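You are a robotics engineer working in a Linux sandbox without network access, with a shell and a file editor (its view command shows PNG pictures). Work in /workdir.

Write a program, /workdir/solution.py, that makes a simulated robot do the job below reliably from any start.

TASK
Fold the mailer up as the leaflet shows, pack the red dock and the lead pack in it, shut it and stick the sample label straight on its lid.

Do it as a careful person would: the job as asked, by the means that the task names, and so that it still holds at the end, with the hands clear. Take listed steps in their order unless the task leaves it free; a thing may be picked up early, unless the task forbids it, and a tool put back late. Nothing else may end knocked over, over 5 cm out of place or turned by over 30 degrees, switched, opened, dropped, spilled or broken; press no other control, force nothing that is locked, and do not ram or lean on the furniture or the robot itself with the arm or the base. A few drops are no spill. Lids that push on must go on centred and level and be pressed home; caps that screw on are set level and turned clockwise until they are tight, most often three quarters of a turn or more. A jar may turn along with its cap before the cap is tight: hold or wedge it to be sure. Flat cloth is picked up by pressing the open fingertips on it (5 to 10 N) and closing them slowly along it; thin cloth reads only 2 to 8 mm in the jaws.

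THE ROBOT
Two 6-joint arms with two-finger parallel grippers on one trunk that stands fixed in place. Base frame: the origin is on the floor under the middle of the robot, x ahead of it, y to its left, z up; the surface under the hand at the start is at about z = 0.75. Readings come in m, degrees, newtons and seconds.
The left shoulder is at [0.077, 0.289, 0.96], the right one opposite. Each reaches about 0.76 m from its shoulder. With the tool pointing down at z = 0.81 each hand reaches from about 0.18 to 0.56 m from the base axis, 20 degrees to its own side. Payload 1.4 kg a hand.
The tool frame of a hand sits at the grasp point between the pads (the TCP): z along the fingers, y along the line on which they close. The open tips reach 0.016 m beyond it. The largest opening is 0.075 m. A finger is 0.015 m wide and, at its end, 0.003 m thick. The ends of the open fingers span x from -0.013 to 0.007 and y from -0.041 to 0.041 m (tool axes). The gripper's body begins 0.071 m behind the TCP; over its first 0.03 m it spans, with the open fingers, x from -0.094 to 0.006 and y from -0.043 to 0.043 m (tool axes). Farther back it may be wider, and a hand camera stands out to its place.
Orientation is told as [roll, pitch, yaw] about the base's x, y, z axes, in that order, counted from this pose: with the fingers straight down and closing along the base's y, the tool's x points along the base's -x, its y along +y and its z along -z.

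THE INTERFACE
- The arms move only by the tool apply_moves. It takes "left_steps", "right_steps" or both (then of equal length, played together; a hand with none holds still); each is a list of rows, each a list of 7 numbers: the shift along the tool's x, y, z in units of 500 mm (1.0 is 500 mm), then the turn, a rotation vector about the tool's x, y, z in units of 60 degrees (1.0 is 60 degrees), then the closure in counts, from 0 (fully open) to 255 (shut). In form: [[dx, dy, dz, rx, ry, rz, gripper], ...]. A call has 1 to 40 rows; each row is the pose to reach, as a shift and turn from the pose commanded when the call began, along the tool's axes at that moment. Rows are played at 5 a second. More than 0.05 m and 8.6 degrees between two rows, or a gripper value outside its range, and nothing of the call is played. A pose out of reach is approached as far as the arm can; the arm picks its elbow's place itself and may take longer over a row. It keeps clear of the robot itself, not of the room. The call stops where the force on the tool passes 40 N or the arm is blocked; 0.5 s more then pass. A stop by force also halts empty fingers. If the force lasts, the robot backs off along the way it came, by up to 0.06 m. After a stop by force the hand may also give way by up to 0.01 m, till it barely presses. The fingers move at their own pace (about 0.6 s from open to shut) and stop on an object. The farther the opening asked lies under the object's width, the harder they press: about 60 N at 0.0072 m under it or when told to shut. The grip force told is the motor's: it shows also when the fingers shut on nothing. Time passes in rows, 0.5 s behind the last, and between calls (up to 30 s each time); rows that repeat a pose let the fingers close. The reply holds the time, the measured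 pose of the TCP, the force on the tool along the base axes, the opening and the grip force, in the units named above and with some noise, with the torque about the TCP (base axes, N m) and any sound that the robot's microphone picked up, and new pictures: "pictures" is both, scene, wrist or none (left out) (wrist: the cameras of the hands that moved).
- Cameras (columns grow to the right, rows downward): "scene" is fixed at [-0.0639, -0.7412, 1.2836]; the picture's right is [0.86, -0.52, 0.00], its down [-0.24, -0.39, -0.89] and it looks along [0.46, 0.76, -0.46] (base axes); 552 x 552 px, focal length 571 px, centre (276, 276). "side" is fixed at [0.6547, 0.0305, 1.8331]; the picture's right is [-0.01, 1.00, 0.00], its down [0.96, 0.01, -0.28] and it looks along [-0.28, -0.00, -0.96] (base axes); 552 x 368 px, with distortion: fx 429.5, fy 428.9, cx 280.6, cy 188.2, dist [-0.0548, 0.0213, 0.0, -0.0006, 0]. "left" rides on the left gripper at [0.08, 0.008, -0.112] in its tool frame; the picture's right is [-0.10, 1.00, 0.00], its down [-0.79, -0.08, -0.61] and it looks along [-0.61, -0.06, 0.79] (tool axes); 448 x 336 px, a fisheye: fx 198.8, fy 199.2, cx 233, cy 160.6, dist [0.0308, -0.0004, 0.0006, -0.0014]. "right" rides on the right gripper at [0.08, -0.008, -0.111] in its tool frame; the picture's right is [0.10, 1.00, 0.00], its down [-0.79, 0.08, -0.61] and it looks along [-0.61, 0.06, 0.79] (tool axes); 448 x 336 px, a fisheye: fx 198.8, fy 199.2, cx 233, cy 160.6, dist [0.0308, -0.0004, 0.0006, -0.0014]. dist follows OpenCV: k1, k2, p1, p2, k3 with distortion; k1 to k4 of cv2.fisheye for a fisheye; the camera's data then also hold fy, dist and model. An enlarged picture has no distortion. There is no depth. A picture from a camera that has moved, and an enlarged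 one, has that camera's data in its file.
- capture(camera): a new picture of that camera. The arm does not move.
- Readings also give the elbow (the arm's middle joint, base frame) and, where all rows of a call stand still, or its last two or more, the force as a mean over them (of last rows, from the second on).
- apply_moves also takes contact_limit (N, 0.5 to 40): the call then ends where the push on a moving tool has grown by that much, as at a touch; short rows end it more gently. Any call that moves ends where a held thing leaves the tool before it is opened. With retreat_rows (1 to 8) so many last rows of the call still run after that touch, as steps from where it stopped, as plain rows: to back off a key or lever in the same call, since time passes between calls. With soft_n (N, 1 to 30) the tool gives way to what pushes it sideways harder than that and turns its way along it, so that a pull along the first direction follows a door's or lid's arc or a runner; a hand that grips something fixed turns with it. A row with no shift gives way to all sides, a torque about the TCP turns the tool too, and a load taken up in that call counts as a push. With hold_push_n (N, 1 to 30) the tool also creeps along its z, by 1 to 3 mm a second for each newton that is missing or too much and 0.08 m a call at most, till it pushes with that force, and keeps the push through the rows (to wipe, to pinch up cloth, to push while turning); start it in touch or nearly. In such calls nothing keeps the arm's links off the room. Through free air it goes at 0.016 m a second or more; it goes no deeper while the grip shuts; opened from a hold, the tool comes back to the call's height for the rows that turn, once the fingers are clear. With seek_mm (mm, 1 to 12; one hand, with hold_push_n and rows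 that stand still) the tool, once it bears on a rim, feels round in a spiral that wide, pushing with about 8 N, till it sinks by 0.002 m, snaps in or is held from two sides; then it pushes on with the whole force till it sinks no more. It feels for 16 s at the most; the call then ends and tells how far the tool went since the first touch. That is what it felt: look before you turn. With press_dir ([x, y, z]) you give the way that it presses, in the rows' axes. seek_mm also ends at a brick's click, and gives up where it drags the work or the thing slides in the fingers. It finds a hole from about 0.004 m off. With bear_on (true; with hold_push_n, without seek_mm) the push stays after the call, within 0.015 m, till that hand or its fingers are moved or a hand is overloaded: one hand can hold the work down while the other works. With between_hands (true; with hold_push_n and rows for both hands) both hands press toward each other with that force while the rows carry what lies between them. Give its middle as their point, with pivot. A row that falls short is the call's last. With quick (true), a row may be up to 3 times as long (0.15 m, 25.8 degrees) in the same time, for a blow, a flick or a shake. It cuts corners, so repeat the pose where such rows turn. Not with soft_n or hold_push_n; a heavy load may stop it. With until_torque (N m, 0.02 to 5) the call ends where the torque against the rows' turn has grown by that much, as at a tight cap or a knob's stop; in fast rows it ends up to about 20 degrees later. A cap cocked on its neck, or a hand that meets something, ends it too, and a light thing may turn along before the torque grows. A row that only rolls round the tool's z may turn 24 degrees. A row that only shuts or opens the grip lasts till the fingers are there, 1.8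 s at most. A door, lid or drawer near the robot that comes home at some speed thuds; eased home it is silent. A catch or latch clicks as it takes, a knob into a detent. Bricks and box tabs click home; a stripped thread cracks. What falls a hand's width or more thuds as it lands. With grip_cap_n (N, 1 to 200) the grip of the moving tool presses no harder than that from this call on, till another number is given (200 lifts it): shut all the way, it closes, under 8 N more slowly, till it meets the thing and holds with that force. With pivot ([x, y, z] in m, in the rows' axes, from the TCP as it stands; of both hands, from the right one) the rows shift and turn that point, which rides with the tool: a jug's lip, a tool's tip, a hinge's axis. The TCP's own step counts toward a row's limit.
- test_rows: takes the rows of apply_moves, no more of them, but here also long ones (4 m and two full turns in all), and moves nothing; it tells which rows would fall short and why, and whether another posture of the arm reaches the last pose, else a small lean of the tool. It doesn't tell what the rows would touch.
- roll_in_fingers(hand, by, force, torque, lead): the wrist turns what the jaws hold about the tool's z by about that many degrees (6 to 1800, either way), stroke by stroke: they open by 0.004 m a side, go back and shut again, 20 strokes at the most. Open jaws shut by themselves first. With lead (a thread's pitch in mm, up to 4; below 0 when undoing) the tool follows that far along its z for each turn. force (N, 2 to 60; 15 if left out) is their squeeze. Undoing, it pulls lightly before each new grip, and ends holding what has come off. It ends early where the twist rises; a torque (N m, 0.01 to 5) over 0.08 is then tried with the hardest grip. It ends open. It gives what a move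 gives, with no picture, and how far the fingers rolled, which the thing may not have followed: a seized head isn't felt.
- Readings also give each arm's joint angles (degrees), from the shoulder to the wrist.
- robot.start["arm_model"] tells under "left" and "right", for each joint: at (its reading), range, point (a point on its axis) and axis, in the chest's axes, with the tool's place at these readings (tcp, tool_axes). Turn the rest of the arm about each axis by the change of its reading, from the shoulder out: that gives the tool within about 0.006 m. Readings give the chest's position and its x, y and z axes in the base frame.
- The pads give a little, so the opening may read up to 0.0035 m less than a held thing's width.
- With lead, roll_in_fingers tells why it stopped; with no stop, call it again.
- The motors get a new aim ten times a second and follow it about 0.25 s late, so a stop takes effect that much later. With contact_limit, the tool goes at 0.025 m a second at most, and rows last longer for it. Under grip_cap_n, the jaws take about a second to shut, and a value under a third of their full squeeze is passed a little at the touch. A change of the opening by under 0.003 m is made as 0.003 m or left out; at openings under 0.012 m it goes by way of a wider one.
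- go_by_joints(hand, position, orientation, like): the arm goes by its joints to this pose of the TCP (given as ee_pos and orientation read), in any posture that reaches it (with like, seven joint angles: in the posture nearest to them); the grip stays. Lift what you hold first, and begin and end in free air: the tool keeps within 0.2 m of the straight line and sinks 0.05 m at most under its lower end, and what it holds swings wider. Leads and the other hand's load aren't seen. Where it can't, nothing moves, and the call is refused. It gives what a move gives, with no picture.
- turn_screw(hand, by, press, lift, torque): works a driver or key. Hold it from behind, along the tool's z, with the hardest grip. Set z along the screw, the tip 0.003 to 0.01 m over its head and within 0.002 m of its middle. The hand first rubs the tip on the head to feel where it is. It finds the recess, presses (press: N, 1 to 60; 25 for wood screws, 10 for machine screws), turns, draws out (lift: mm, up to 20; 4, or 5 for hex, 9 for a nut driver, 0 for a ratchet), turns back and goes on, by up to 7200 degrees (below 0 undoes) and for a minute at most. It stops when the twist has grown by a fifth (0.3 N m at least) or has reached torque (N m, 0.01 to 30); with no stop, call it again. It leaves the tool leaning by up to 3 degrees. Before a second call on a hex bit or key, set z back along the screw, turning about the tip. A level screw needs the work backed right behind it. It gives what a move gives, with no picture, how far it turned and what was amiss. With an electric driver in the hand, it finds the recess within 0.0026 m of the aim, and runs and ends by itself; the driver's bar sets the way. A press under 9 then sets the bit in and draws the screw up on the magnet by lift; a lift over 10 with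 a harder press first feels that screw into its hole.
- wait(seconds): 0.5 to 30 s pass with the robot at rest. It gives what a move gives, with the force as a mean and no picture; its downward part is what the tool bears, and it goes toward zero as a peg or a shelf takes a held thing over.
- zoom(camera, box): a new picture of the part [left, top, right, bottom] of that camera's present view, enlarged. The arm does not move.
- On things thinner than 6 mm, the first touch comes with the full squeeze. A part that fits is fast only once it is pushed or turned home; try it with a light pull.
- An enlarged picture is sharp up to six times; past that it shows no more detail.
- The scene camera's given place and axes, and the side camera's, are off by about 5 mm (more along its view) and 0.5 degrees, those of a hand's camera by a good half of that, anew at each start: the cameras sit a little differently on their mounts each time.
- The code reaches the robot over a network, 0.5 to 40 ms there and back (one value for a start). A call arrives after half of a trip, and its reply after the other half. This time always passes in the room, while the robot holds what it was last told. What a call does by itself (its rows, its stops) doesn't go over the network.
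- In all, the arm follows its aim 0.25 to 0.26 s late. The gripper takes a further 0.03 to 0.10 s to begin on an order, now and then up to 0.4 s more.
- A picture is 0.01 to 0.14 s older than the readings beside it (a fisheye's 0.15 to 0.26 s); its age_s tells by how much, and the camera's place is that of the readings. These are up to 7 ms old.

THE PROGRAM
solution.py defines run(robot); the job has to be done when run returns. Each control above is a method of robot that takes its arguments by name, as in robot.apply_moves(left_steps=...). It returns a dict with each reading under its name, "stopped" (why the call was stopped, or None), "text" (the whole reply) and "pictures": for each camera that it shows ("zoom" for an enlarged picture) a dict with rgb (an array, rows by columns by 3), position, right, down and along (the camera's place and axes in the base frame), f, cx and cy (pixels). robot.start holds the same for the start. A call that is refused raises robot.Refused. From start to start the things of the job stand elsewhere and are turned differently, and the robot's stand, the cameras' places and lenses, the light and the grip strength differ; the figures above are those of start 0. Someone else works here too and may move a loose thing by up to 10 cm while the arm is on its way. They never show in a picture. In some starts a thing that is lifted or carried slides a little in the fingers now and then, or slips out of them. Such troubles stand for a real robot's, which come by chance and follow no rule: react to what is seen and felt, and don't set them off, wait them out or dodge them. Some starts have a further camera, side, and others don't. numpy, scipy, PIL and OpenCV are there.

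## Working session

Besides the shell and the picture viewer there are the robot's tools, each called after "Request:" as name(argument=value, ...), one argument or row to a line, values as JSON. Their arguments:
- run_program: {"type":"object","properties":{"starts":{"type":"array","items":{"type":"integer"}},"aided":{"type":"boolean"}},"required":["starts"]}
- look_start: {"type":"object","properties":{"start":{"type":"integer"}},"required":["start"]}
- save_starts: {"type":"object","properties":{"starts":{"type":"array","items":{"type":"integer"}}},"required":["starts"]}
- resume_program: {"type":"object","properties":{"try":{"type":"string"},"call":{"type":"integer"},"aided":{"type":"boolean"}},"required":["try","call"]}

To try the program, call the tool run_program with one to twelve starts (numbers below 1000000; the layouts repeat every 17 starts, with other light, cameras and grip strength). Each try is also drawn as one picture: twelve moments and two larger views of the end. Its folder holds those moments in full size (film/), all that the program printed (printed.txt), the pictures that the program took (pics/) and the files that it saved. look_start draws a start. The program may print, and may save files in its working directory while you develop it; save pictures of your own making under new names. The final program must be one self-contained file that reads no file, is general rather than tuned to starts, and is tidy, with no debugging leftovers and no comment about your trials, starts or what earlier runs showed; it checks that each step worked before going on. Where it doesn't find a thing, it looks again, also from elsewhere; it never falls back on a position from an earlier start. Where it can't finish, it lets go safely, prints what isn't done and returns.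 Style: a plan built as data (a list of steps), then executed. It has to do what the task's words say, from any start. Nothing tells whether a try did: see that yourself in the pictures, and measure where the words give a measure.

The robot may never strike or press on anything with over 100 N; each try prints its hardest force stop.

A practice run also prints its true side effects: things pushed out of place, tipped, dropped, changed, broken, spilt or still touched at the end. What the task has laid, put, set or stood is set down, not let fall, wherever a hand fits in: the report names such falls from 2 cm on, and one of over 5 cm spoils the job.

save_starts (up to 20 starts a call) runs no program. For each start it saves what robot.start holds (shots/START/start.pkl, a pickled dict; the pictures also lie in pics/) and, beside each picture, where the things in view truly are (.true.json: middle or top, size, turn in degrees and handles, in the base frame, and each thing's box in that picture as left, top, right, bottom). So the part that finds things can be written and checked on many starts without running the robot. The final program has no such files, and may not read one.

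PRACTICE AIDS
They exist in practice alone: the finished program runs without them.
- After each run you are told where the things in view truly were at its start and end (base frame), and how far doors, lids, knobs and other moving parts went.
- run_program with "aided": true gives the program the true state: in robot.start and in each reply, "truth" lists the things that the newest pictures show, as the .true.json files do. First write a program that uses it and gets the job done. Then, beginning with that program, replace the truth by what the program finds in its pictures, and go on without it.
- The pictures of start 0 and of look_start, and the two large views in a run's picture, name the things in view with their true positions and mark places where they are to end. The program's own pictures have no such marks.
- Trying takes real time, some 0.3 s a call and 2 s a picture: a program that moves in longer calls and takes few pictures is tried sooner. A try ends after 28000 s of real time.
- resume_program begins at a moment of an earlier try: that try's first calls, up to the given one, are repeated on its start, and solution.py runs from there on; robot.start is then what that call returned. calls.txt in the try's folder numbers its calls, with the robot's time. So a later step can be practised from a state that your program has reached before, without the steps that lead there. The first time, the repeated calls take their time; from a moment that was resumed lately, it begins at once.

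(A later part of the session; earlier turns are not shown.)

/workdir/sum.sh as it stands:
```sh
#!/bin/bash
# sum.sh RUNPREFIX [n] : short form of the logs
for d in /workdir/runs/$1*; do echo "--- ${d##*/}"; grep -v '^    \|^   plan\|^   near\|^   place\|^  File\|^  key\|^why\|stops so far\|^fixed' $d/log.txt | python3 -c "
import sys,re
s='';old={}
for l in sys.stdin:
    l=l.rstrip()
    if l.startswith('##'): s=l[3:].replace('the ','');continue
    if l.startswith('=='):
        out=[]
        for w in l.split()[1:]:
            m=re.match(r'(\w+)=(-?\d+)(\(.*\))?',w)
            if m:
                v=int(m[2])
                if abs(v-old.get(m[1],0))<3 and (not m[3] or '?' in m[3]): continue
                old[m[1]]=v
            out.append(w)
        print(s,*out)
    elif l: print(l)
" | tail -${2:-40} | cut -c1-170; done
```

```bash
cd /workdir && cat src/g_track.py src/e_room.py
```

```text
# ---------------------------------------------------------------- following the mailer
NAMES = list(PANELS)
PARENTS = [None if parent is None else NAMES.index(parent) for parent, *_ in PANELS.values()]


def carried_by():
    """[a, b] tells whether panel b moves along when panel a is folded."""
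    carried = np.eye(len(NAMES), dtype=bool)
    for k, parent in enumerate(PARENTS[1:], 1):
        carried[:, k] |= carried[:, parent]
    return carried


def edge_table():
    """Samples of all edges: their panel, the fold that they are the crease of (else 0), and point, direction and normal."""
    rows = []
    for k, (_, _, _, outline) in enumerate(PANELS.values()):
        for sample in edge_samples(outline, 0.007):
            creases = [j for j, (_, at, axis, other) in enumerate(PANELS.values()) if j and k in (j, PARENTS[j])
                       and norm(np.cross(sample[0] - at, axis)) < 0.0003 and (other @ axis).min() < sample[0] @ axis < (other @ axis).max()]
            if k not in creases:
                rows.append((k, sum(creases), sample))
    return [np.array(column) for column in zip(*rows)]


CARRIED = carried_by()
EDGE_PANEL, EDGE_CREASE, EDGES = edge_table()


def ramp(x, low, high):
    return np.clip((x - low) / (high - low), 0, 1)


class Clues:
    """What a picture shows of card, bench and edges, and what stands in its way."""

    def __init__(self, view, balls, things, slack=(0.003, 0.7)):
        self.view, self.slack, rgb = view, slack, view.smooth
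        warm = warmth(rgb)
        shades = np.stack([np.log(rgb.sum(-1) + 40), 4 * warm], -1)
        gx, gy = (cv2.Sobel(shades, -1, *order, scale=1 / 8) for order in ((1, 0), (0, 1)))
        tensor = cv2.GaussianBlur(np.stack([(gx * gx - gy * gy).sum(-1), (2 * gx * gy).sum(-1)], -1), (0, 0), 0.8)
        card = ramp(warm, 0.04, 0.09) * ramp(rgb[..., 1] / (rgb[..., 0] + 1), 0.5, 0.6) * (rgb[..., 0] > rgb[..., 1])
        clear = view.inside(np.stack(np.meshgrid(*map(np.arange, view.size)), -1), 4).astype(np.uint8)
        rings = np.array([[np.cos(a), np.sin(a)] for a in np.linspace(0, 2 * np.pi, 12, endpoint=False)])
        for centre, radius in zip(balls, np.resize(RADII, len(balls))):
            ray = centre - view.T[:3, 3]
            if norm(ray) > radius + 0.03 and unit(ray) @ view.T[:3, 2] > 0.2:
                ring = centre + (radius + 0.002) * rings @ pointing(ray, view.T[:3, 0])[:, :2].T
                cv2.fillConvexPoly(clear, np.clip(view.project(ring), -9999, 9999).astype(np.int32), 0)
        self.shades, self.things = shades, list(things)
        self.maps = np.dstack([card, is_bench(rgb), clear, tensor]).astype(np.float32)

    def at(self, uv):
        """Card, bench, not hidden, and the two parts of the edges' direction."""
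        u, v = np.moveaxis(np.clip(np.round(uv), 0, self.view.size - 1).astype(int), -1, 0)
        return np.moveaxis(self.maps[v, u], -1, 0)

    def in_sight(self, P, poses):
        """Whether points, in batches with their panels' poses, are not hidden by the mailer or other things."""
        eye, seen = self.view.T[:3, 3], np.ones(P.shape[:-1], bool)
        rays = (P - eye).astype(np.float32).swapaxes(-1, -2)
        for planes in [PANEL_SLABS[k] @ inv(poses[..., k, :, :]) for k in range(len(NAMES))] + self.things:
            rate = planes[..., :3].astype(np.float32) @ rays + np.float32(1e-9)
            t = -(planes @ np.r_[eye, 1])[..., None].astype(np.float32) / rate
            enter, leave = np.where(rate < 0, t, 0).max(-2), np.where(rate > 0, t, 1).min(-2)
            seen &= (enter > leave) | ((1 - enter) * norm(P - eye) < 0.003)
        return seen

    def across(self, P, along, out):
        """Pixels of edge points, and the picture's directions across those edges, outward."""
        uv = self.view.project(P)
        normal = unit((self.view.project(P + 0.001 * along) - uv)[..., ::-1] * [-1, 1] + 1e-9)
        return uv, normal * np.where(((self.view.project(P + 0.001 * out) - uv) * normal).sum(-1) < 0, -1, 1)[..., None]

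    def support(self, edges, poses):
        """For each edge sample: above 0 where the picture shows it, below where it does not, 0 where it is hidden."""
        uv, normal = self.across(*edges)
        _, _, clear, a, b = self.at(uv)
        strength = np.sqrt(np.maximum(a * (normal[..., 0] ** 2 - normal[..., 1] ** 2) + 2 * b * normal.prod(-1), 0))
        card, bench, *_ = self.at(self.view.project(edges[0] - 0.005 * edges[2]))
        shown = np.maximum(card, self.at(uv - 2 * normal)[0]) * ramp(strength, 0.012, 0.06) * (1.6 - 0.6 * self.at(uv + 3 * normal)[0])
        return (shown - 0.45 - bench) * clear * self.in_sight(edges[0], poses)

    def match(self, edges, poses, reach):
        """The edge samples that are seen within reach: their index, how far off (pixels), and how that changes as they move."""
        uv, normal = self.across(*edges)
        index = np.nonzero(self.at(uv)[2] * self.in_sight(edges[0], poses))[0]
        uv, normal, P, s = uv[index], normal[index], edges[0][index], np.arange(-reach - 3, reach + 3.1, 0.5)
        line = uv[:, None] + normal[:, None] * s[:, None]
        shades = np.stack([map_coordinates(self.shades[..., k], line.T[::-1], order=1, mode='nearest').T for k in range(2)], -1)
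        card, _, clear, *_ = self.at(line)
        strength = norm(shades[:, 7:-5] - shades[:, 5:-7])
        peak = (strength > np.roll(strength, 1, 1)) & (strength >= np.roll(strength, -1, 1)) & (abs(s[6:-6]) < reach)
        merit = peak * np.sqrt(ramp(strength, 0.025, 0.5)) * card[:, :-12] * (2 - card[:, 12:]) * clear[:, 12:] * np.exp(-(s[6:-6] / reach) ** 2)
        good = np.nonzero(merit.max(1, initial=0) > 0.1)[0]
        k, P, normal = merit[good].argmax(1), P[good], normal[good]
        a, b, c = (strength[good, k + j] for j in (-1, 0, 1))
        slope = np.stack([((self.view.project(P + 1e-4 * e) - uv[good]) * normal).sum(1) / 1e-4 for e in np.eye(3)], 1)
        rim = CARD / 2 * abs((slope * np.cross(edges[1], edges[2])[index[good]]).sum(1)) * (1 - card[good, k + 12])
        self.expected = len(index)
        return index[good], s[k + 6] + 0.25 * (a - c) / (a - 2 * b + c - 1e-9) - rim, slope


def all_poses(M, folds):
    return np.stack(np.broadcast_arrays(*panel_poses(M, folds).values()), -3)


def placed_edges(poses, chosen):
    """Points, directions and normals of the chosen edge samples."""
    T = poses[..., EDGE_PANEL[chosen], :, :]
    P, along, out = (turned(T[..., :3, :3], EDGES[chosen, k]) for k in range(3))
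    return P + T[..., :3, 3], along, out


def slide_to_fit(clues, M, folds, spread):
    """The mailer's rough place: where the pictures show card on it and bench round it."""
    poses = all_poses(M, folds)
    P, _, out = placed_edges(poses, slice(None, None, 2))
    sets = []
    for points, sign in ((np.r_[P - 0.004 * out, P - 0.02 * out], 1), (np.r_[P + 0.004 * out, P + 0.02 * out], -1)):
        for c in clues:
            eye = c.view.T[:3, 3]
            sets.append((c, sign, apply(inv(M), points if sign > 0 else points[c.in_sight(eye + 3 * (points - eye), poses)])))

    def placed(X):
        return M @ flat_pose(0.01 * X[..., 0], 0.01 * X[..., 1], 3 * X[..., 2], 0)

    def cost(X):
        total = 0.2 * np.sqrt(1 + (X ** 2).sum(1))
        for c, sign, points in sets:
            card, bench, clear, *_ = c.at(c.view.project(apply(placed(X), points[None])))
            total += (clear * (0.3 * (1 - card) + 0.7 * bench if sign > 0 else card) - 0.3 * clear).sum(1)
        return total
    x = search(cost, 3, count=40, rounds=5, spread=spread)[1]
    return placed(search(cost, 3, x, count=30, rounds=4, spread=0.2 * spread)[1])


def fit_edges(clues, M, folds, free, unsure=(), reaches=(7, 5, 3, 2), anchor=0.02):
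    """Fits the mailer's place, the free folds and each camera to the edges seen, leaving out the unsure panels.

    Gives the place, the folds, and the share of the edges in sight that were met."""
    folds, turning = dict(folds), [NAMES.index(name) for name in free]
    chosen = np.nonzero(~CARRIED[[NAMES.index(name) for name in unsure]].any(0)[EDGE_PANEL])[0]
    spread = np.concatenate([[anchor, anchor, 10 * anchor], np.full(len(free), 0.1)] + [np.repeat([c.slack[0], np.radians(c.slack[1])], 3) for c in clues])
    total, first = np.zeros(len(spread)), 3 + len(free)
    for reach in reaches:
        poses, rows, misses = all_poses(M, folds), [], []
        edges = placed_edges(poses, chosen)
        for n, c in enumerate(clues):
            index, miss, slope = c.match(edges, poses, reach)
            P, J = edges[0][index], np.zeros((len(index), len(spread)))
            J[:, :2], J[:, 2] = slope[:, :2], np.cross(P - M[:3, 3], slope)[:, 2]
            for column, k in enumerate(turning, 3):
                _, at, axis, _ = PANELS[NAMES[k]]
                J[:, column] = CARRIED[k, EDGE_PANEL[chosen[index]]] * (np.cross(P - apply(poses[k], at), slope) @ poses[k, :3, :3] @ axis)
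            J[:, first + 6 * n:first + 6 * n + 6] = -np.c_[slope, np.cross(P - c.view.T[:3, 3], slope)]
            rows.append(J * spread)
            misses.append(miss)
        J, miss, x = np.concatenate(rows), np.concatenate(misses), np.zeros(len(spread))
        for scale in (0.6, 0.35, 0.25):
            weight = 1 / (1 + ((miss - J @ x) / (scale * reach)) ** 2)
            x = np.linalg.solve(J.T @ (J * weight[:, None]) + np.eye(len(x)), J.T @ (weight * miss) - total)
        total, met, x = total + x, (abs(miss - J @ x) < 1).sum(), x * spread
        M = shift([*x[:2], 0]) @ M @ pose(rv(x[2] * EZ), np.zeros(3))
        folds.update({name: folds[name] + np.degrees(a) for name, a in zip(free, x[3:])})
        for c, y in zip(clues, x[first:].reshape(-1, 6)):
            c.view.T = pose(rv(y[3:]) @ c.view.T[:3, :3], c.view.T[:3, 3] + y[:3])
    return M, folds, met / max(sum(c.expected for c in clues), 40)


def search_folds(clues, M, folds, name, free, worked):
    """The likeliest angles of a panel and of all that hang on it, and how well the pictures support them."""
    k, expected = NAMES.index(name), folds.get(name, 0.0)
    rigid = CARRIED[k] & ~CARRIED[[NAMES.index(other) for other in worked if other != name and CARRIED[k, NAMES.index(other)]]].any(0)
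    chosen = np.nonzero(rigid[EDGE_PANEL])[0]
    bent = np.array([90] + [abs(folds[other]) for other in NAMES[1:]])
    angles, own = np.array([expected]), np.zeros(1)
    if name in free:
        low, high = (0 if PARENTS[k] == 0 else -75, 130) if name in worked else (expected - 30, expected + 30)
        angles = np.r_[expected, np.arange(max(low, 0) if PARENTS[k] == 0 else low, high, 1.5)]
        poses = all_poses(M, {**folds, name: angles})
        edges = placed_edges(poses, chosen)
        support = sum(c.support(edges, poses) for c in clues) * np.interp(bent[EDGE_CREASE[chosen]], [0, 40], [0.4, 1])
        doubt = np.minimum(abs(angles - expected) / (40 if name in worked else 4), 5) + 100 * (edges[0][..., 2].min(1) < TABLE_Z - 0.012)
        own, whole = support[:, EDGE_PANEL[chosen] == k].sum(1) - doubt, support.sum(1) - doubt
        tries = [whole.argmax()]
        for j in np.argsort(-np.maximum(own, whole)):
            if len(tries) < (3 if name in worked and CARRIED[k].sum() > 1 else 1) and abs(angles[tries] - angles[j]).min() > 5:
                tries.append(j)
        angles, own = angles[tries], own[tries]
    results = []
    for angle, score in zip(angles, own):
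        found = {**folds, name: angle} if k else folds
        for child in (NAMES[j] for j, parent in enumerate(PARENTS) if parent == k):
            more, found = search_folds(clues, M, found, child, free, worked)
            score += more
        results.append((score, found))
    return max(results, key=lambda result: result[0])


def track(clues, M, folds, free, worked, spread=1.5):
    """The mailer's place and folds, and how sure they are. folds holds what is expected of the panels that were worked on."""
    M = slide_to_fit(clues, M, folds, spread)
    M, _, _ = fit_edges(clues, M, folds, [], worked)
    _, folds = search_folds(clues, M, folds, 'floor', [name for name in free if not name.startswith('top')], worked)
    return fit_edges(clues, M, folds, free, reaches=(4, 3, 2, 2))


def watch_pose(rig, arm, swing=0.0):
    M = rig.room.M
    return rig.free_pose(arm, pose(rot(EZ, yaw_of(M) / 2 + swing), M[:3, 3]) @ pose(pointing([0.15, -0.45 * arm.s, -1], -EX), mm(-15, 160 * arm.s, 135)))


def box_round(view, point, radius):
    half = view.f[0] * radius / norm(point - view.T[:3, 3]) * view.size / view.size[1]
    corner = np.clip(view.project(point) - half, 0, np.maximum(view.size - 2 * half, 0))
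    return [int(v) for v in (*corner, *np.minimum(corner + 2 * half, view.size))]


def fixed_view(rig, camera, point, radius):
    """An enlarged picture of what lies round a point, placed by the camera's corrected pose."""
    whole = rig.fixed[camera]
    view = View(rig.call('zoom', camera=camera, box=box_round(whole, point, radius))['pictures']['zoom'])
    view.T = whole.T @ inv(whole.told) @ view.told
    return view


def clues_of(rig, view, **options):
    balls = np.concatenate([arm_balls(arm.hand, ik(arm.hand, arm.pose), arm.width) for arm in rig.arms.values()])
    return Clues(view, balls, rig.room.things.values(), **options)


def watch(rig, swing=0.0):
    """Pictures of the mailer from both hands, drawn back, and from the scene camera."""
    for arm in sorted(rig.arms.values(), key=lambda arm: len(arm.queue)):
        with contextlib.suppress(Trouble):
            if not arm.load and (T := watch_pose(rig, arm, swing)) is not None:
                rig.travel(arm, T, OPEN)
            rig.calm(arm)
    with contextlib.suppress(Trouble):
        rig.flush()
    views = [rig.hand_view(arm) for arm in rig.arms.values()]
    return [clues_of(rig, view) for view in views] + [clues_of(rig, fixed_view(rig, 'scene', apply(rig.room.M, mm(50, 0, 40)), 0.24), slack=(0.002, 0.15))]


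def readings(room, clues):
    """What the pictures may show of the mailer, with ever less trust in what was expected."""
    locked = [name for name in NAMES if name.split()[-1] in room.clicked and 'wing' not in name or room.clicked and name in ('front', 'back')]
    loose = [name for name in NAMES[1:] if name not in locked]
    worked = [name for name in loose if name in room.worked or 'ear' in name and PANELS[name][0] in room.worked and abs(room.folds[name]) < 45]
    bent = [name for name in loose if name in worked or abs(room.folds[name]) > 2]
    for spread, free, unsure in ((1.5, bent, worked), (4, loose, bent), (7, loose, loose)):
        yield track(copy.deepcopy(clues), room.M, {**room.folds, **dict.fromkeys(locked, 90.0)}, free, unsure, spread)


def look(rig):
    """Sees where the mailer lies and how it is folded; in doubt, with a wider search and from elsewhere."""
    room, results = rig.room, []
    for swing in (0, 20, -20):
        clues = watch(rig, swing)
        dump(rig, 'look', clues)  # DEV
        for result in readings(room, clues):
            results.append(result)
            M, folds, sure = max(results, key=lambda result: result[2])
            if sure > 0.5 - 0.025 * len(results):
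                room.M, room.worked = M, {}
                room.folds.update(folds, **dict.fromkeys(('tuck', 'wing left', 'wing right') if folds['lid'] > 80 else (), 90.0))
                report(rig, sure, len(results))  # DEV
                return
    raise Trouble('the mailer cannot be made out')


def hand_error(rig, arm):
    """The move from where a hand is thought to be to where its camera sees it against the mailer."""
    room, clue = rig.room, clues_of(rig, rig.hand_view(arm), slack=(0.004, 0.8))
    dump(rig, 'near', [clue], tip=arm.pose)  # DEV
    thought = clue.view.T.copy()
    sure = fit_edges([clue], room.M, room.folds, [], reaches=(12, 8, 5, 3, 2), anchor=1e-5)[2]
    error = clue.view.T @ inv(thought)
    log('   near', round(sure, 2), ((error @ arm.pose - arm.pose)[:3, 3] @ room.M[:3, :3] * 1e3).round(1), np.degrees(log_rot(error[:3, :3])).round(1))  # DEV
    if sure < 0.2:
        raise Trouble('the mailer is not as it was')
    return error


# ---------------------------------------------------------------- room for the arms
def slab(outline, low, high):
    """The bounding planes of a convex outline that is thick from low to high."""
    corners = cv2.convexHull(np.float32(outline)[:, :2] * 1000)
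    corners = cv2.approxPolyDP(corners, 1.5, True)[:, 0] / 1000
    sides = np.insert(ConvexHull(corners).equations, 2, 0, 1)
    return np.r_[np.resize(sides, (8, 4)), [[0, 0, 1, -high], [0, 0, -1, low]]]


def block(T, length, width, low, high):
    return slab(np.array([[1, 1], [1, -1], [-1, -1], [-1, 1]]) * [length / 2, width / 2], low, high) @ inv(T)


PANEL_SLABS = np.array([slab(outline, 0, CARD) for _, _, _, outline in PANELS.values()])
BODY = {'trunk': block(np.eye(4), 0.31, 0.94, 0.0, 0.925),
        **{hand + ' shoulder': block(shift([0.06, 0.3 * s, 0]), 0.11, 0.1, 0.9, 1.03) for hand, s in SIDE.items()}}
BENCH_CORNER, BENCH_CELL = np.array([0.0, -0.8, TABLE_Z]), 0.008
WANTED = np.clip(0.15 * FROM_TIP, 0.002, 0.015)


def slab_distances(slabs, points):
    d = np.float32(slabs.swapaxes(0, 1).reshape(-1, 4)) @ np.float32(np.insert(points.reshape(-1, 3), 3, 1, 1).T)
    d = d.reshape(10, len(slabs), *points.shape[:-1])
    side, face = d[:8].max(0), d[8:].max(0)
    return np.hypot(np.maximum(side, 0), np.maximum(face, 0)) + np.minimum(np.maximum(side, face), 0)


class Room:
    """The mailer as it was last seen, and what else stands on the bench."""

    def __init__(self):
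        self.M, self.folds, self.worked, self.tried = None, {}, {}, Counter()
        self.places, self.things, self.bench, self.unseen = {}, {}, None, BODY['trunk']
        self.clicked, self.packed, self.carried, self.wing_arm = set(), set(), 0, None
        self.placed, self.label, self.pressed = False, None, False

    def free_bench(self, points):
        return map_coordinates(self.bench, np.moveaxis((points - BENCH_CORNER) / BENCH_CELL, -1, 0)[:2], order=1, mode='nearest')

    def crowding(self, balls, folds=None, touching=(), reach=0.03, moves=None):
        """For each arm in a batch: 0 with room to spare, 1 where it touches something, more where it cuts into it.

        The last bit of the fingers may touch what is named in touching. moves shifts the mailer, for each arm anew."""
        names, slabs, near = ['bench', 'unseen', *BODY, *self.things], [], balls[:, :-4]
        d = [near[None, ..., 2] - TABLE_Z - CARD, slab_distances(np.array([self.unseen, *BODY.values(), *self.things.values()]), near)]
        if self.M is not None:
            for k, (name, T) in enumerate(panel_poses(self.M, {**self.folds, **(folds or {})}).items()):
                if T[2, 2] < 0.999 or abs(T[2, 3] - TABLE_Z) > 0.002:
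                    names.append(name)
                    slabs.append(PANEL_SLABS[k] @ inv(T))
        if slabs:
            d.append(slab_distances(np.array(slabs), near if moves is None else apply(inv(moves), near)))
        d = np.concatenate(d) - RADII[:-4]
        for k, name in enumerate(names):
            if name in touching:
                d[k][:, FROM_TIP[:-4] < (0.015 if name == 'bench' else reach)] = 1
        return np.maximum(1 - d.min(0) / WANTED[:-4], 0).max(1)


class Sweep:
    """The space that an arm takes up, as a grid of distances."""
    CELL, FAR = 0.008, 0.075

    def __init__(self, balls):
        balls = np.c_[balls.reshape(-1, 3), np.resize(RADII, balls.size // 3)]
        balls = balls[np.unique(np.round(balls / [0.004, 0.004, 0.004, 0.001]), axis=0, return_index=True)[1]]
        self.corner = balls[:, :3].min(0) - 0.135
        self.grid = np.full(np.ceil((balls[:, :3].max(0) + 0.135 - self.corner) / self.CELL).astype(int), self.FAR, np.float32)
        for *centre, radius in balls:
            at, n = (centre - self.corner) / self.CELL, (radius + self.FAR) / self.CELL
            window = tuple(slice(int(c - n) + 1, int(c + n) + 1) for c in at)
            x, y, z = (np.float32((np.arange(w.start, w.stop) - c) * self.CELL) ** 2 for w, c in zip(window, at))
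            np.minimum(self.grid[window], np.sqrt(x[:, None, None] + y[:, None] + z) - np.float32(radius), out=self.grid[window])

    def crowding(self, balls):
        d = map_coordinates(self.grid, np.moveaxis((balls - self.corner) / self.CELL, -1, 0), order=1, cval=self.FAR)
        return np.maximum(1 - ((d - RADII).min(-1) - 0.006) / 0.02, 0)


def strain(q):
    """0 for joints well inside their range, 1 at a stop."""
    return np.maximum(1 - joint_margin(q) / 12, 0)
```

```bash
cd /workdir && cat exp/dev.py exp/k1.py mk.sh; for s in 36 39 42; do ./sum.sh 074_start$s 28; done
```

```text
import pickle, os
np.set_printoptions(precision=3, suppress=True, linewidth=170)
def save(name,img): cv2.imwrite(name+'.png',np.ascontiguousarray(img[...,::-1]))
def fzoom(rig,cn,p,rad,name=None):
    V=rig.fixed[cn]
    u,v=V.project(p);k=V.f[0]*rad/np.linalg.norm(p-V.T[:3,3]);a=V.size[0]/V.size[1]
    r=rig.call('zoom',camera=cn,box=[int(max(0,u-k*a)),int(max(0,v-k)),int(min(V.size[0],u+k*a)),int(min(V.size[1],v+k))])
    if name: save(name,r['pictures']['zoom']['rgb'])
    return r
SHORT={'front wall':'front','back wall':'back','lid':'lid','tuck flap':'tuck'}
for _s in SIDE:
    SHORT.update({_s+' front ear':'front ear '+_s,_s+' back ear':'back ear '+_s,_s+' lid wing':'wing '+_s,_s+' outer wall':'outer '+_s,_s+' wall top':'top '+_s,_s+' inner wall':'inner '+_s})
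def tfolds(r):
    return {SHORT.get(t['name'][7:],t['name']):t['now'] for t in r.get('truth',[]) if 'now' in t and t['name'].startswith('mailer')}
def tM(r):
    for t in r.get('truth',[]):
        if t['name']=='mailer': return t['centre'],t['yaw']+90,t['tilt']
def abbr(k): return ''.join(w[0] for w in k.split()).upper() if ' ' in k else k
def tstr(r): return ' '.join('%s=%.0f'%(abbr(k),v) for k,v in sorted(tfolds(r).items()) if abs(v)>0.7)+' M=%s'%(tM(r),)
SEEN={};LASTM=[None];FRESH=[{}]
class Counted:
    def __init__(s,robot,n=0): s.robot=robot;s.n=n;s.last='';s.start=robot.start;s.Refused=robot.Refused
    def __getattr__(s,k):
        f=getattr(s.robot,k)
        def g(**kw):
            s.n+=1;s.last=k;r=f(**kw);SEEN.update(tfolds(r));FRESH[0]={**({} if k=='apply_moves' else FRESH[0]),**tfolds(r)};LASTM[0]=true_M(r) if true_M(r) is not None else LASTM[0]
            return r
        return g
def state_of(rig,extra={}):
    rest={k:v for k,v in rig.__dict__.items() if k not in('robot','reply','arms','left','right','room','fixed')}
    fixed={k:{n:x for n,x in v.__dict__.items() if n not in('rgb','smooth')} for k,v in getattr(rig,'fixed',{}).items()}
    return pickle.dumps((rig.robot.n,{h:a.__dict__ for h,a in rig.arms.items()},fixed,extra,rig.room.__dict__,rest))
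AUTO={};_call=Rig.call
def _logged(rig,name,**kw):
    r=_call(rig,name,**kw)
    if 'left_ee_pos' in r: AUTO[rig.robot.n]=state_of(rig)
    return r
Rig.call=_logged
def checkpoint(rig,name,**extra):
    rig.flush()
    if rig.robot.last not in('apply_moves','wait'): rig.wait(0.5)
    open('ck_%s.pkl'%name,'wb').write(state_of(rig,extra))
    log('CK',name,'call',rig.robot.n)
def load_state(path):
    if '@' in path: d,n=path.split('@');return pickle.loads(pickle.load(open('/workdir/runs/%s/auto.pkl'%d,'rb'))[int(n)])
    return pickle.load(open('/workdir/runs/'+path,'rb'))
def restore(robot,path):
    n,arms,fixed,extra,room,rest=load_state(path)
    rig=Rig(Counted(robot,n));rig.room.__dict__.update(room);rig.__dict__.update(rest)
    rig.room.packed=set(rig.room.packed)
    for h in arms: rig.arms[h].__dict__.update(arms[h])
    rig.fixed={}
    for k,d in fixed.items(): v=View.__new__(View);v.__dict__=d;rig.fixed[k]=v
    return rig,extra
def true_M(r):
    T={t['name']:t for t in r.get('truth',[])}
    if 'mailer' not in T: return None
    c=T['mailer']['centre'];yaws=[T['mailer']['yaw']+90]
    for n,o in(('front wall',90),('back wall',-90),('left outer wall',0),('right outer wall',180)):
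        if 'mailer '+n in T: a=T['mailer '+n]['axis'];yaws.append(yaws[0]+wrap(np.degrees(np.arctan2(a[1],a[0]))-o-yaws[0]))
    return flat_pose(c[0],c[1],np.mean(yaws))
def true_look(rig,expect={}):
    """aided stand-in for the cameras"""
    rig.flush();r=rig.reply if SEEN else rig.call('capture',camera='scene')
    if not r.get('truth'): rig.room.folds.update(expect);return
    f=SEEN;M=LASTM[0]
    rig.room.folds.update({**{k:0 for k in PANELS if k!="floor"},**rig.room.folds,**f})
    if M is not None:
        if not hasattr(rig,'tfix'): rig.tfix=inv(M)@rig.room.M;rig.tworld=rig.room.M@inv(M)
        rig.room.M=rig.tworld@M
    log('== @%d t%.0f'%(rig.robot.n,rig.reply['t']),' '.join('%s=%.0f'%(abbr(k),v) for k,v in sorted(rig.room.folds.items()) if abs(v)>1.5),'M',(rig.room.M[:2,3]*1e3).round(),round(float(yaw_of(rig.room.M)),1))
def hand_pose(p,fingers,camera):
    z=unit(fingers);x=unit(np.asarray(camera,float)-z*(z@np.asarray(camera,float)))
    return pose(np.array([x,np.cross(z,x),z]).T,mm(*p))
def at(T,p): return pose(T[:3,:3],mm(*p))
def rel(M,a): return ((inv(M)@a.pose)[:3,3]*1e3).round(1)
WATCH=[]
def layout(i):
    import json,glob
    return {t['name']:t for f in glob.glob('/workdir/shots/%d/pics/*.true.json'%i) for t in json.load(open(f))['things']}
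def true_things(rig):
    if "feeder" in rig.room.things: return
    """dev: obstacles of a start from the saved truth"""
    L=[layout(i) for i in range(17)]
    T=min(L,key=lambda T:norm(rig.room.M[:2,3]-T['mailer']['centre'][:2])+0.002*abs(yaw_of(rig.room.M)-T['mailer']['yaw']-90) if 'mailer' in T else 9)
    for n,m in(('red dock','dock'),('lead pack','pack'),('sample tray','tray'),('sample label','label')):
        if n in T: t=T[n];rig.room.things[m]=block(getattr(rig,'tworld',np.eye(4))@flat_pose(*t['centre'][:2],t['yaw']),*t['size'][:2],0,t['foot_top_z'][1]-TABLE_Z)
    t=T['sample label'];y=wrap(t['yaw']+90-yaw_of(rig.room.M),180)+yaw_of(rig.room.M)
    rig.room.things['feeder']=block(getattr(rig,'tworld',np.eye(4))@flat_pose(*t['centre'][:2],y)@shift(mm(40,0,0)),0.115,0.105,0,0.075)
def home(rig):
    for a in rig.arms.values():
        if gap(a.goal,home_pose(a))[0]>0.01: rig.travel(a,home_pose(a))
def ang(rig,*names): f=SEEN;return '/'.join('%.0f'%f.get(n,-99) for n in names)
def why(st,room,others=None):
    """dev: tightness per key and kind"""
    arm=st.arm;log('why',arm.hand,st.x.round(1))
    for n,(k,T,push) in enumerate(zip(st.keys,st.poses(st.x[None]),st.pushes)):
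        q=ik(arm.hand,T);b=arm_balls(arm.hand,q,k['opening']);led=q-arm.offset+give(arm.hand,q,push)
        tc=st.touching if st.meets<=n<len(st.keys)-1 else ();c=room.crowding(b,k['folds'],tc,st.reach)[0];w=''
        if c>0.4:
            bb=np.repeat(b,len(RADII),0);bb[~np.eye(len(RADII),dtype=bool)]=[0.4,0,2];cc=room.crowding(bb,k['folds'],tc,st.reach);j=cc.argmax();w='ball%d@%s'%(j,(apply(inv(room.M),b[0,j])*1e3).round())
        s=max(strain(q-arm.offset)[0],strain(led)[0]);o=others.crowding(b)[0] if others else 0
        if max(c,s,o)>0.4: log('  key',n,'room %.1f %s strain %.1f %s other %.1f'%(c,w,s,np.degrees(q[0]).round() if s>0.4 else '',o))
def log(*a):
    with open('log.txt','a') as f: print(*a,file=f)
def _one_thread():
    import ctypes
    cv2.setNumThreads(1)
        for f in('scipy_openblas_set_num_threads64_','scipy_openblas_set_num_threads','openblas_set_num_threads64_','openblas_set_num_threads'):
            if hasattr(ctypes.CDLL(l),f): getattr(ctypes.CDLL(l),f)(1)
_one_thread()
def run(robot):
    import traceback
    try: main(robot)
    except Exception: log(''.join(l for l in traceback.format_exc().splitlines(True) if not l.strip().startswith(('~','^')))[-500:])
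    pickle.dump(AUTO,open('auto.pkl','wb'))
STEP=['']
def dump(rig,name,clues,**more):
    pickle.dump(dict(views=[dict(c.view.__dict__,smooth=None) for c in clues],balls=np.concatenate([arm_balls(a.hand,ik(a.hand,a.pose),a.width) for a in rig.arms.values()]),room=rig.room.__dict__,seen=dict(SEEN),fresh=set(FRESH[0]),trueM=LASTM[0],step=STEP[0],**more),open('%s_%03d.pkl'%(name,rig.robot.n),'wb'))
def report(rig,sure=0,n=0):
    rig.wait(0.5);F=rig.room.folds;assert rig.reply['t']<TMAX[0]
    log('== @%d t%.0f q%.2f/%d'%(rig.robot.n,rig.reply['t'],sure,n),' '.join('%s=%.0f'%(abbr(k),v)+('(%.0f%s)'%(SEEN[k],'' if k in FRESH[0] else '?') if abs(SEEN.get(k,v)-v)>2.5 else '') for k,v in sorted(F.items()) if abs(v)>1.5 or abs(SEEN.get(k,0))>2.5),'M',*(rig.room.M[:2,3]*1e3).round().astype(int),round(float(yaw_of(rig.room.M))))
FILM=[];FILMED=[''];TMAX=[1e9]
def snap(rig,name=None):
    for cam in FILM*any(w in STEP[0] for w in FILMED):
        if cam in rig.fixed: fzoom(rig,cam,apply(rig.room.M,mm(40,0,70)),0.16,'f%03d_%s'%(rig.robot.n,cam))
        elif cam in SIDE: save('f%03d_%s'%(rig.robot.n,cam),rig.call('capture',camera=cam)['pictures'][cam]['rgb'])
def main(robot):
    rig=restore(robot,RESUME)[0] if RESUME else Rig(Counted(robot))
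    WATCH[:]=['front','back'];FILM[:]=['scene'];FILMED[:]=['right back ear'];TMAX[0]=1500
    execute(rig,PLAN)
#!/bin/bash
# ./mk.sh exp/x.py [RUN@call] : library + dev helpers + experiment
cd /workdir; cat src/[a-x]_*.py exp/dev.py $1 > solution.py; echo "RESUME='$2'" >> solution.py; python3 -m py_compile solution.py
--- 074_start36
lift a wing @145 t230 q0.64/1 WR=34 M 386 -63 -2
raise back wall @167 t282 q0.75/1 back=80 BEL=-14 BER=-12 lid=-53 M 385 -62 -3
fold in left back ear @177 t303 q0.72/1 M 379 -114 -7
fold in left back ear @195 t335 q0.74/1 back=70 BEL=85 front=84 M 380 -114 -7
fold in right back ear @224 t371 q0.75/1 back=65 BER=87 FER=-7 M 380 -114 -7
fold in left front ear @243 t404 q0.76/1 front=76 FEL=91 M 379 -114 -7
fold in right front ear @263 t440 q0.76/1 FER=90 M 380 -114 -7
kink left flap @277 t460 q0.76/1 M 380 -114 -7
kink left flap @292 t482 q0.76/1 IL=16 TL=3(0) M 380 -114 -7
straighten front wall @301 t498 q0.79/1 front=87(92?) IL=15(18) TL=4(0) M 380 -114 -7
straighten back wall @312 t516 q0.77/1 back=81(84?) IL=13(18) TL=6(0) M 379 -115 -7
   ! 325 stopped in row 2 (left hand): the held thing left the tool; the commanded pose is now the measured one
   ! 340 heard: click
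roll in left wall @352 t580 q0.76/1 back=90 BEL=90 front=90 IL=90 OL=90 TL=90 WR=31 M 384 -112 -6
kink right flap @367 t603 q0.75/1 IR=12 M 385 -113 -6
kink right flap @383 t626 q0.78/1 IR=16 M 385 -112 -6
   ! 399 stopped in row 3 (right hand): the force on the tool passed its limit at 45 N (the readings are from after the stop); the commanded pose is now the measured one
TROUBLE a move fell short: stopped in row 3 (right hand): the force on the tool passed its limit at 45 N (the readings are from after the stop); the commanded pose is now
roll in right wall @408 t663 q0.70/1 BER=84(89?) FER=83(89) IR=113(88) OR=95(89) TR=1(83) WR=34 M 386 -108 -6
   ! 417 stopped in row 2 (right hand): the force on the tool passed its limit at 45 N (the readings are from after the stop); the commanded pose is now the measured one
TROUBLE a move fell short: stopped in row 2 (right hand): the force on the tool passed its limit at 45 N (the readings are from after the stop); the commanded pose is now
roll in right wall @426 t687 q0.69/1 BER=83(86) FER=75(89?) IR=102(50) OR=50 TR=-0(57) M 387 -89 -9
   ! 440 right hand out of reach, approached as far as the arm can: row 2 (row 2: the arm would meet the robot's body; short by 0.003 m and 1.0 degrees)
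TROUBLE a move fell short: out of reach
roll in right wall @449 t718 q0.72/1 BER=80(89?) FER=79(90) IR=117(103) OR=88 TR=-2(74) M 403 -60 -10
roll in right wall @463 t736 q0.78/1 BER=86 FER=92 IR=22(60) OR=51 TR=88(53) M 403 -60 -10
Traceback (most recent call last):
<run_path>.Trouble: could not roll in the right wall
--- 074_start39
raise front wall @55 t81 q0.56/1 M 412 144 13
raise front wall @71 t104 q0.59/1 front=47 M 412 144 13
set front wall upright @87 t143 q0.60/1 front=84 M 412 144 13
lift a wing @99 t164 q0.61/1 M 386 118 4
lift a wing @116 t187 q0.63/1 WR=45 M 386 118 4
raise back wall @138 t239 q0.75/1 back=82 BEL=-14 BER=-14 lid=-51(-95?) M 387 118 4
fold in left back ear @157 t274 q0.74/1 back=74 BEL=85 M 386 118 4
fold in right back ear @185 t310 q0.77/1 back=47 BER=85 M 386 117 4
fold in left front ear @202 t343 q0.72/1 front=78 FEL=89 M 387 118 4
fold in right front ear @220 t374 q0.74/1 FER=90 M 387 118 4
kink left flap @235 t397 q0.75/1 M 388 118 4
kink left flap @250 t420 q0.75/1 IL=15 TL=3(0) M 387 119 4
straighten front wall @259 t436 q0.79/1 front=85(92?) IL=13(17) TL=5(0) M 388 119 4
straighten back wall @268 t453 q0.79/1 back=68(81?) IL=11(17) TL=7(0) M 388 119 4
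   ! 281 stopped in row 2 (left hand): the held thing left the tool; the commanded pose is now the measured one
   ! 283 stopped in row 2 (left hand): the held thing left the tool; the commanded pose is now the measured one
roll in left wall @307 t517 q0.76/1 back=65 FEL=93(88) IL=77(73) OL=52 TL=32(37) M 387 124 5
   ! 316 stopped in row 2 (left hand): the force on the tool passed its limit at 54 N (the readings are from after the stop); the commanded pose is now the measured one
TROUBLE a move fell short: stopped in row 2 (left hand): the force on the tool passed its limit at 54 N (the readings are from after the stop); the commanded pose is now 
roll in left wall @325 t540 q0.74/1 back=68 BEL=95 front=76 FEL=90 IL=49(75) lid=-58(-52?) OL=56 TL=29(4) M 388 123 5
   ! 333 stopped in row 2 (left hand): the held thing left the tool; the commanded pose is now the measured one
   ! 335 stopped in row 2 (left hand): the held thing left the tool; the commanded pose is now the measured one
   ! 336 stopped in row 1 (left hand): the held thing left the tool; the commanded pose is now the measured one
   ! 338 stopped in row 2 (left hand): the held thing left the tool; the commanded pose is now the measured one
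   ! 343 left hand out of reach, approached as far as the arm can: row 2 (row 2: the arm would meet the robot's body; short by 0.004 m and 1.0 degrees)
TROUBLE a move fell short: out of reach
Traceback (most recent call last):
<run_path>.Trouble: the mailer cannot be made out
--- 074_start42
raise front wall @58 t88 q0.55/1 WR=7 M 268 -116 -21
raise front wall @77 t115 q0.53/1 WR=38 M 267 -115 -20
raise front wall @87 t135 q0.57/1 M 362 -58 2
raise front wall @103 t158 q0.58/1 front=8 M 360 -48 2
raise front wall @122 t186 q0.59/1 front=48 M 361 -48 1
set front wall upright @139 t227 q0.61/1 front=87 FEL=-8 FER=-7 M 361 -50 2
raise back wall @160 t279 q0.74/1 back=81 BEL=-15 BER=-13 lid=-50 M 361 -49 2
fold in left back ear @170 t303 q0.71/1 M 309 -121 -3
fold in left back ear @190 t338 q0.72/1 M 310 -121 -3
fold in left back ear @208 t374 q0.74/1 back=71 BEL=88 M 310 -122 -2
fold in right back ear @235 t410 q0.73/1 back=67 BER=93 M 312 -122 -3
fold in left front ear @253 t444 q0.72/1 front=78 FEL=87 M 311 -122 -3
fold in right front ear @263 t466 q0.73/1 M 406 -78 2
fold in right front ear @281 t500 q0.74/1 FER=90 M 406 -78 2
kink left flap @291 t520 q0.76/1 M 367 -106 3
kink left flap @308 t544 q0.74/1 FEL=90 IL=31 TL=3 M 367 -107 3
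straighten front wall @317 t560 q0.79/1 front=85(90?) TL=5(2) M 367 -107 3
straighten back wall @328 t578 q0.78/1 back=82(87?) IL=27 TL=6(2) M 366 -107 3
   ! 348 heard: click
roll in left wall @359 t630 q0.70/1 back=90 front=90(86?) IL=90(84) lid=-56 OL=90 TL=90(95) M 367 -90 4
kink right flap @375 t654 q0.74/1 IL=90(84) IR=19 TL=90(95) M 366 -92 4
   ! 391 stopped in row 3 (right hand): the force on the tool passed its limit at 42 N (the readings are from after the stop); the commanded pose is now the measured one
TROUBLE a move fell short: stopped in row 3 (right hand): the force on the tool passed its limit at 42 N (the readings are from after the stop); the commanded pose is now
   ! 394 stopped in row 5 (right hand): the held thing left the tool; the commanded pose is now the measured one
roll in right wall @409 t704 q0.30/9 BER=88 IL=90(85) IR=69(53) lid=99(-54?) OR=129(51) TL=90(94) TR=2(57) tuck=90(0?) WL=90(0) WR=90(37?) M 407 -120 16
TROUBLE there is no room for the right hand
Traceback (most recent call last):
<run_path>.Trouble: the mailer cannot be made out
```

```bash
cd /workdir && for s in 37 43 45; do ./sum.sh 074_start$s 17; done; ./sum.sh 074_start44 20;  ./sum.sh 074_start40 22
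```

```text
--- 074_start37
kink right flap @366 t601 q0.75/1 IR=25 M 358 5 0
   ! 381 stopped in row 2 (right hand): the held thing left the tool; the commanded pose is now the measured one
   ! 385 heard: click
   ! 386 right hand out of reach, approached as far as the arm can: row 2 (row 2: the arm would meet the robot's body; short by 0.012 m and 2.0 degrees)
TROUBLE a move fell short: out of reach
roll in right wall @395 t642 q0.69/1 BER=86(89) FER=82(90) IR=130(90) OR=89 TR=-6(90) M 360 -12 4
   ! 411 right hand out of reach, approached as far as the arm can: row 2 (row 2: the arm would meet the robot's body; short by 0.012 m and 2.0 degrees)
TROUBLE a move fell short: out of reach
roll in right wall @420 t676 q0.70/1 BER=80(89) FER=82(90) IR=131(91) TR=-9(89) M 358 -15 2
   ! 435 right hand out of reach, approached as far as the arm can: row 2 (row 2: the arm would meet the robot's body; short by 0.02 m and 4.0 degrees)
TROUBLE a move fell short: out of reach
roll in right wall @444 t709 q0.68/1 BER=78(90) FER=82(90) IL=90(87) IR=133(90) TR=-11(89) M 357 -16 0
   ! 460 right hand out of reach, approached as far as the arm can: row 1 (row 1: the arm would meet the robot's body; short by 0.009 m and 2.0 degrees)
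TROUBLE a move fell short: out of reach
roll in right wall @469 t746 q0.68/1 FER=82(90) IL=90(87) IR=133(91) lid=-57(-54?) TR=-13(89) M 358 -10 -1
Traceback (most recent call last):
<run_path>.Trouble: could not roll in the right wall
--- 074_start43
kink left flap @286 t478 q0.76/1 IL=22(18) M 357 26 -5
straighten front wall @295 t495 q0.76/1 front=90 IL=22(18) M 357 26 -5
straighten back wall @304 t512 q0.76/1 back=81 IL=21(18) M 357 25 -5
   ! 322 left hand out of reach, approached as far as the arm can: row 2 (row 2: the arm would meet the robot's body; short by 0.012 m and 2.0 degrees)
TROUBLE a move fell short: out of reach
roll in left wall @331 t547 q0.75/1 BEL=87 FER=85 IL=101(64) OL=54(51) TL=3(38) M 359 55 -9
   ! 340 stopped in row 2 (left hand): the force on the tool passed its limit at 43 N (the readings are from after the stop); the commanded pose is now the measured one
TROUBLE a move fell short: stopped in row 2 (left hand): the force on the tool passed its limit at 43 N (the readings are from after the stop); the commanded pose is now 
roll in left wall @349 t570 q0.79/1 BEL=91 IL=75(71) OL=50 M 358 48 -8
   ! 359 stopped in row 2 (left hand): the force on the tool passed its limit at 47 N (the readings are from after the stop); the commanded pose is now the measured one
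TROUBLE a move fell short: stopped in row 2 (left hand): the force on the tool passed its limit at 47 N (the readings are from after the stop); the commanded pose is now 
roll in left wall @368 t595 q0.77/1 IL=95(67) OL=53 TL=4(30) M 358 48 -7
   ! 383 left hand out of reach, approached as far as the arm can: row 2 (row 2: the arm would meet the robot's body; short by 0.009 m and 2.0 degrees)
TROUBLE a move fell short: out of reach
roll in left wall @392 t625 q0.76/1 BEL=88 IL=98(72) TL=5(31) M 363 80 -13
Traceback (most recent call last):
<run_path>.Trouble: could not roll in the left wall
--- 074_start45
fold in right front ear @294 t502 q0.80/1 front=74 FER=89 M 420 -56 2
kink left flap @305 t525 q0.80/1 M 328 -13 4
kink left flap @323 t550 q0.80/1 IL=25 TL=3 M 328 -14 4
straighten front wall @332 t566 q0.81/1 front=86(91?) M 328 -14 4
straighten back wall @341 t583 q0.82/1 back=80(82?) IL=22 TL=6(2) M 327 -15 4
   ! 354 stopped in row 2 (left hand): the held thing left the tool; the commanded pose is now the measured one
   ! 356 stopped in row 2 (left hand): the held thing left the tool; the commanded pose is now the measured one
   ! 359 left hand out of reach, approached as far as the arm can: row 3 (row 3: the arm would meet the robot's body; short by 0.009 m and 1.0 degrees)
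TROUBLE a move fell short: out of reach
roll in left wall @368 t620 q0.79/1 FEL=93(89) IL=94(74) OL=53 TL=8(27) M 326 11 0
   ! 378 stopped in row 2 (left hand): the force on the tool passed its limit at 48 N (the readings are from after the stop); the commanded pose is now the measured one
TROUBLE a move fell short: stopped in row 2 (left hand): the force on the tool passed its limit at 48 N (the readings are from after the stop); the commanded pose is now 
roll in left wall @387 t644 q0.80/1 BEL=86(88) FEL=90 IL=62(67) lid=-58(-51?) OL=39 TL=9(3) M 324 13 -2
roll in left wall @401 t665 q0.79/1 BEL=89(86) FEL=95(89) IL=-5(74) OL=52 TL=84(7) M 324 12 -2
roll in left wall @415 t687 q0.80/1 FEL=93(89) IL=3(61) OL=43 TL=90(34) M 324 12 -2
Traceback (most recent call last):
<run_path>.Trouble: could not roll in the left wall
--- 074_start44
TROUBLE a move fell short: out of reach
raise front wall @146 t240 q0.58/1 M 284 114 27
   ! 147 left hand out of reach, approached as far as the arm can: row 25 (row 25: the arm would meet the robot's body; short by 0.019 m and 4.0 degrees)
TROUBLE a move fell short: out of reach
raise front wall @156 t258 q0.57/1 M 284 113 27
   ! 157 left hand out of reach, approached as far as the arm can: row 24 (row 24: the arm would meet the robot's body; short by 0.013 m and 3.0 degrees)
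TROUBLE a move fell short: out of reach
raise front wall @166 t276 q0.59/1 M 284 112 27
   ! 167 left hand out of reach, approached as far as the arm can: row 27 (row 27: the arm would meet the robot's body; short by 0.007 m and 2.0 degrees)
   ! 167 stopped in row 27 (left hand): the force on the tool passed its limit at 46 N (the readings are from after the stop); the commanded pose is now the measured one
TROUBLE a move fell short: stopped in row 27 (left hand): the force on the tool passed its limit at 46 N (the readings are from after the stop); the commanded pose is now
raise front wall @176 t294 q0.58/1 M 284 114 27
   ! 177 left hand out of reach, approached as far as the arm can: row 25 (row 25: the arm would meet the robot's body; short by 0.02 m and 4.0 degrees)
TROUBLE a move fell short: out of reach
raise front wall @186 t312 q0.58/1 M 285 111 27
   ! 187 left hand out of reach, approached as far as the arm can: row 24 (row 24: the arm would meet the robot's body; short by 0.008 m and 2.0 degrees)
TROUBLE a move fell short: out of reach
raise front wall @196 t330 q0.58/1 M 285 111 27
Traceback (most recent call last):
<run_path>.Trouble: could not raise the front wall
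--- 074_start40
   label fits [0.55]
   label fits [0.55]
   find tray 0.2
   find label 2.3
TROUBLE no hand gets at the label
stick label on @582 t958 q0.69/1 lid=90(-58) WL=90(31) WR=90(0) M 379 80 3
   label fits [0.55]
   label fits [0.55]
   find tray 0.2
   find label 2.2
TROUBLE no hand gets at the label
stick label on @600 t977 q0.68/1 lid=90(-58) WL=90(31) WR=90(0) M 379 80 3
   label fits [0.55]
   label fits [0.55]
   find tray 0.2
   find label 2.3
TROUBLE no hand gets at the label
stick label on @618 t995 q0.69/1 lid=90(-58) WL=90(31) WR=90(0) M 379 80 3
   label fits [0.55]
   label fits [0.55]
Traceback (most recent call last):
<run_path>.Trouble: could not stick the label on
```

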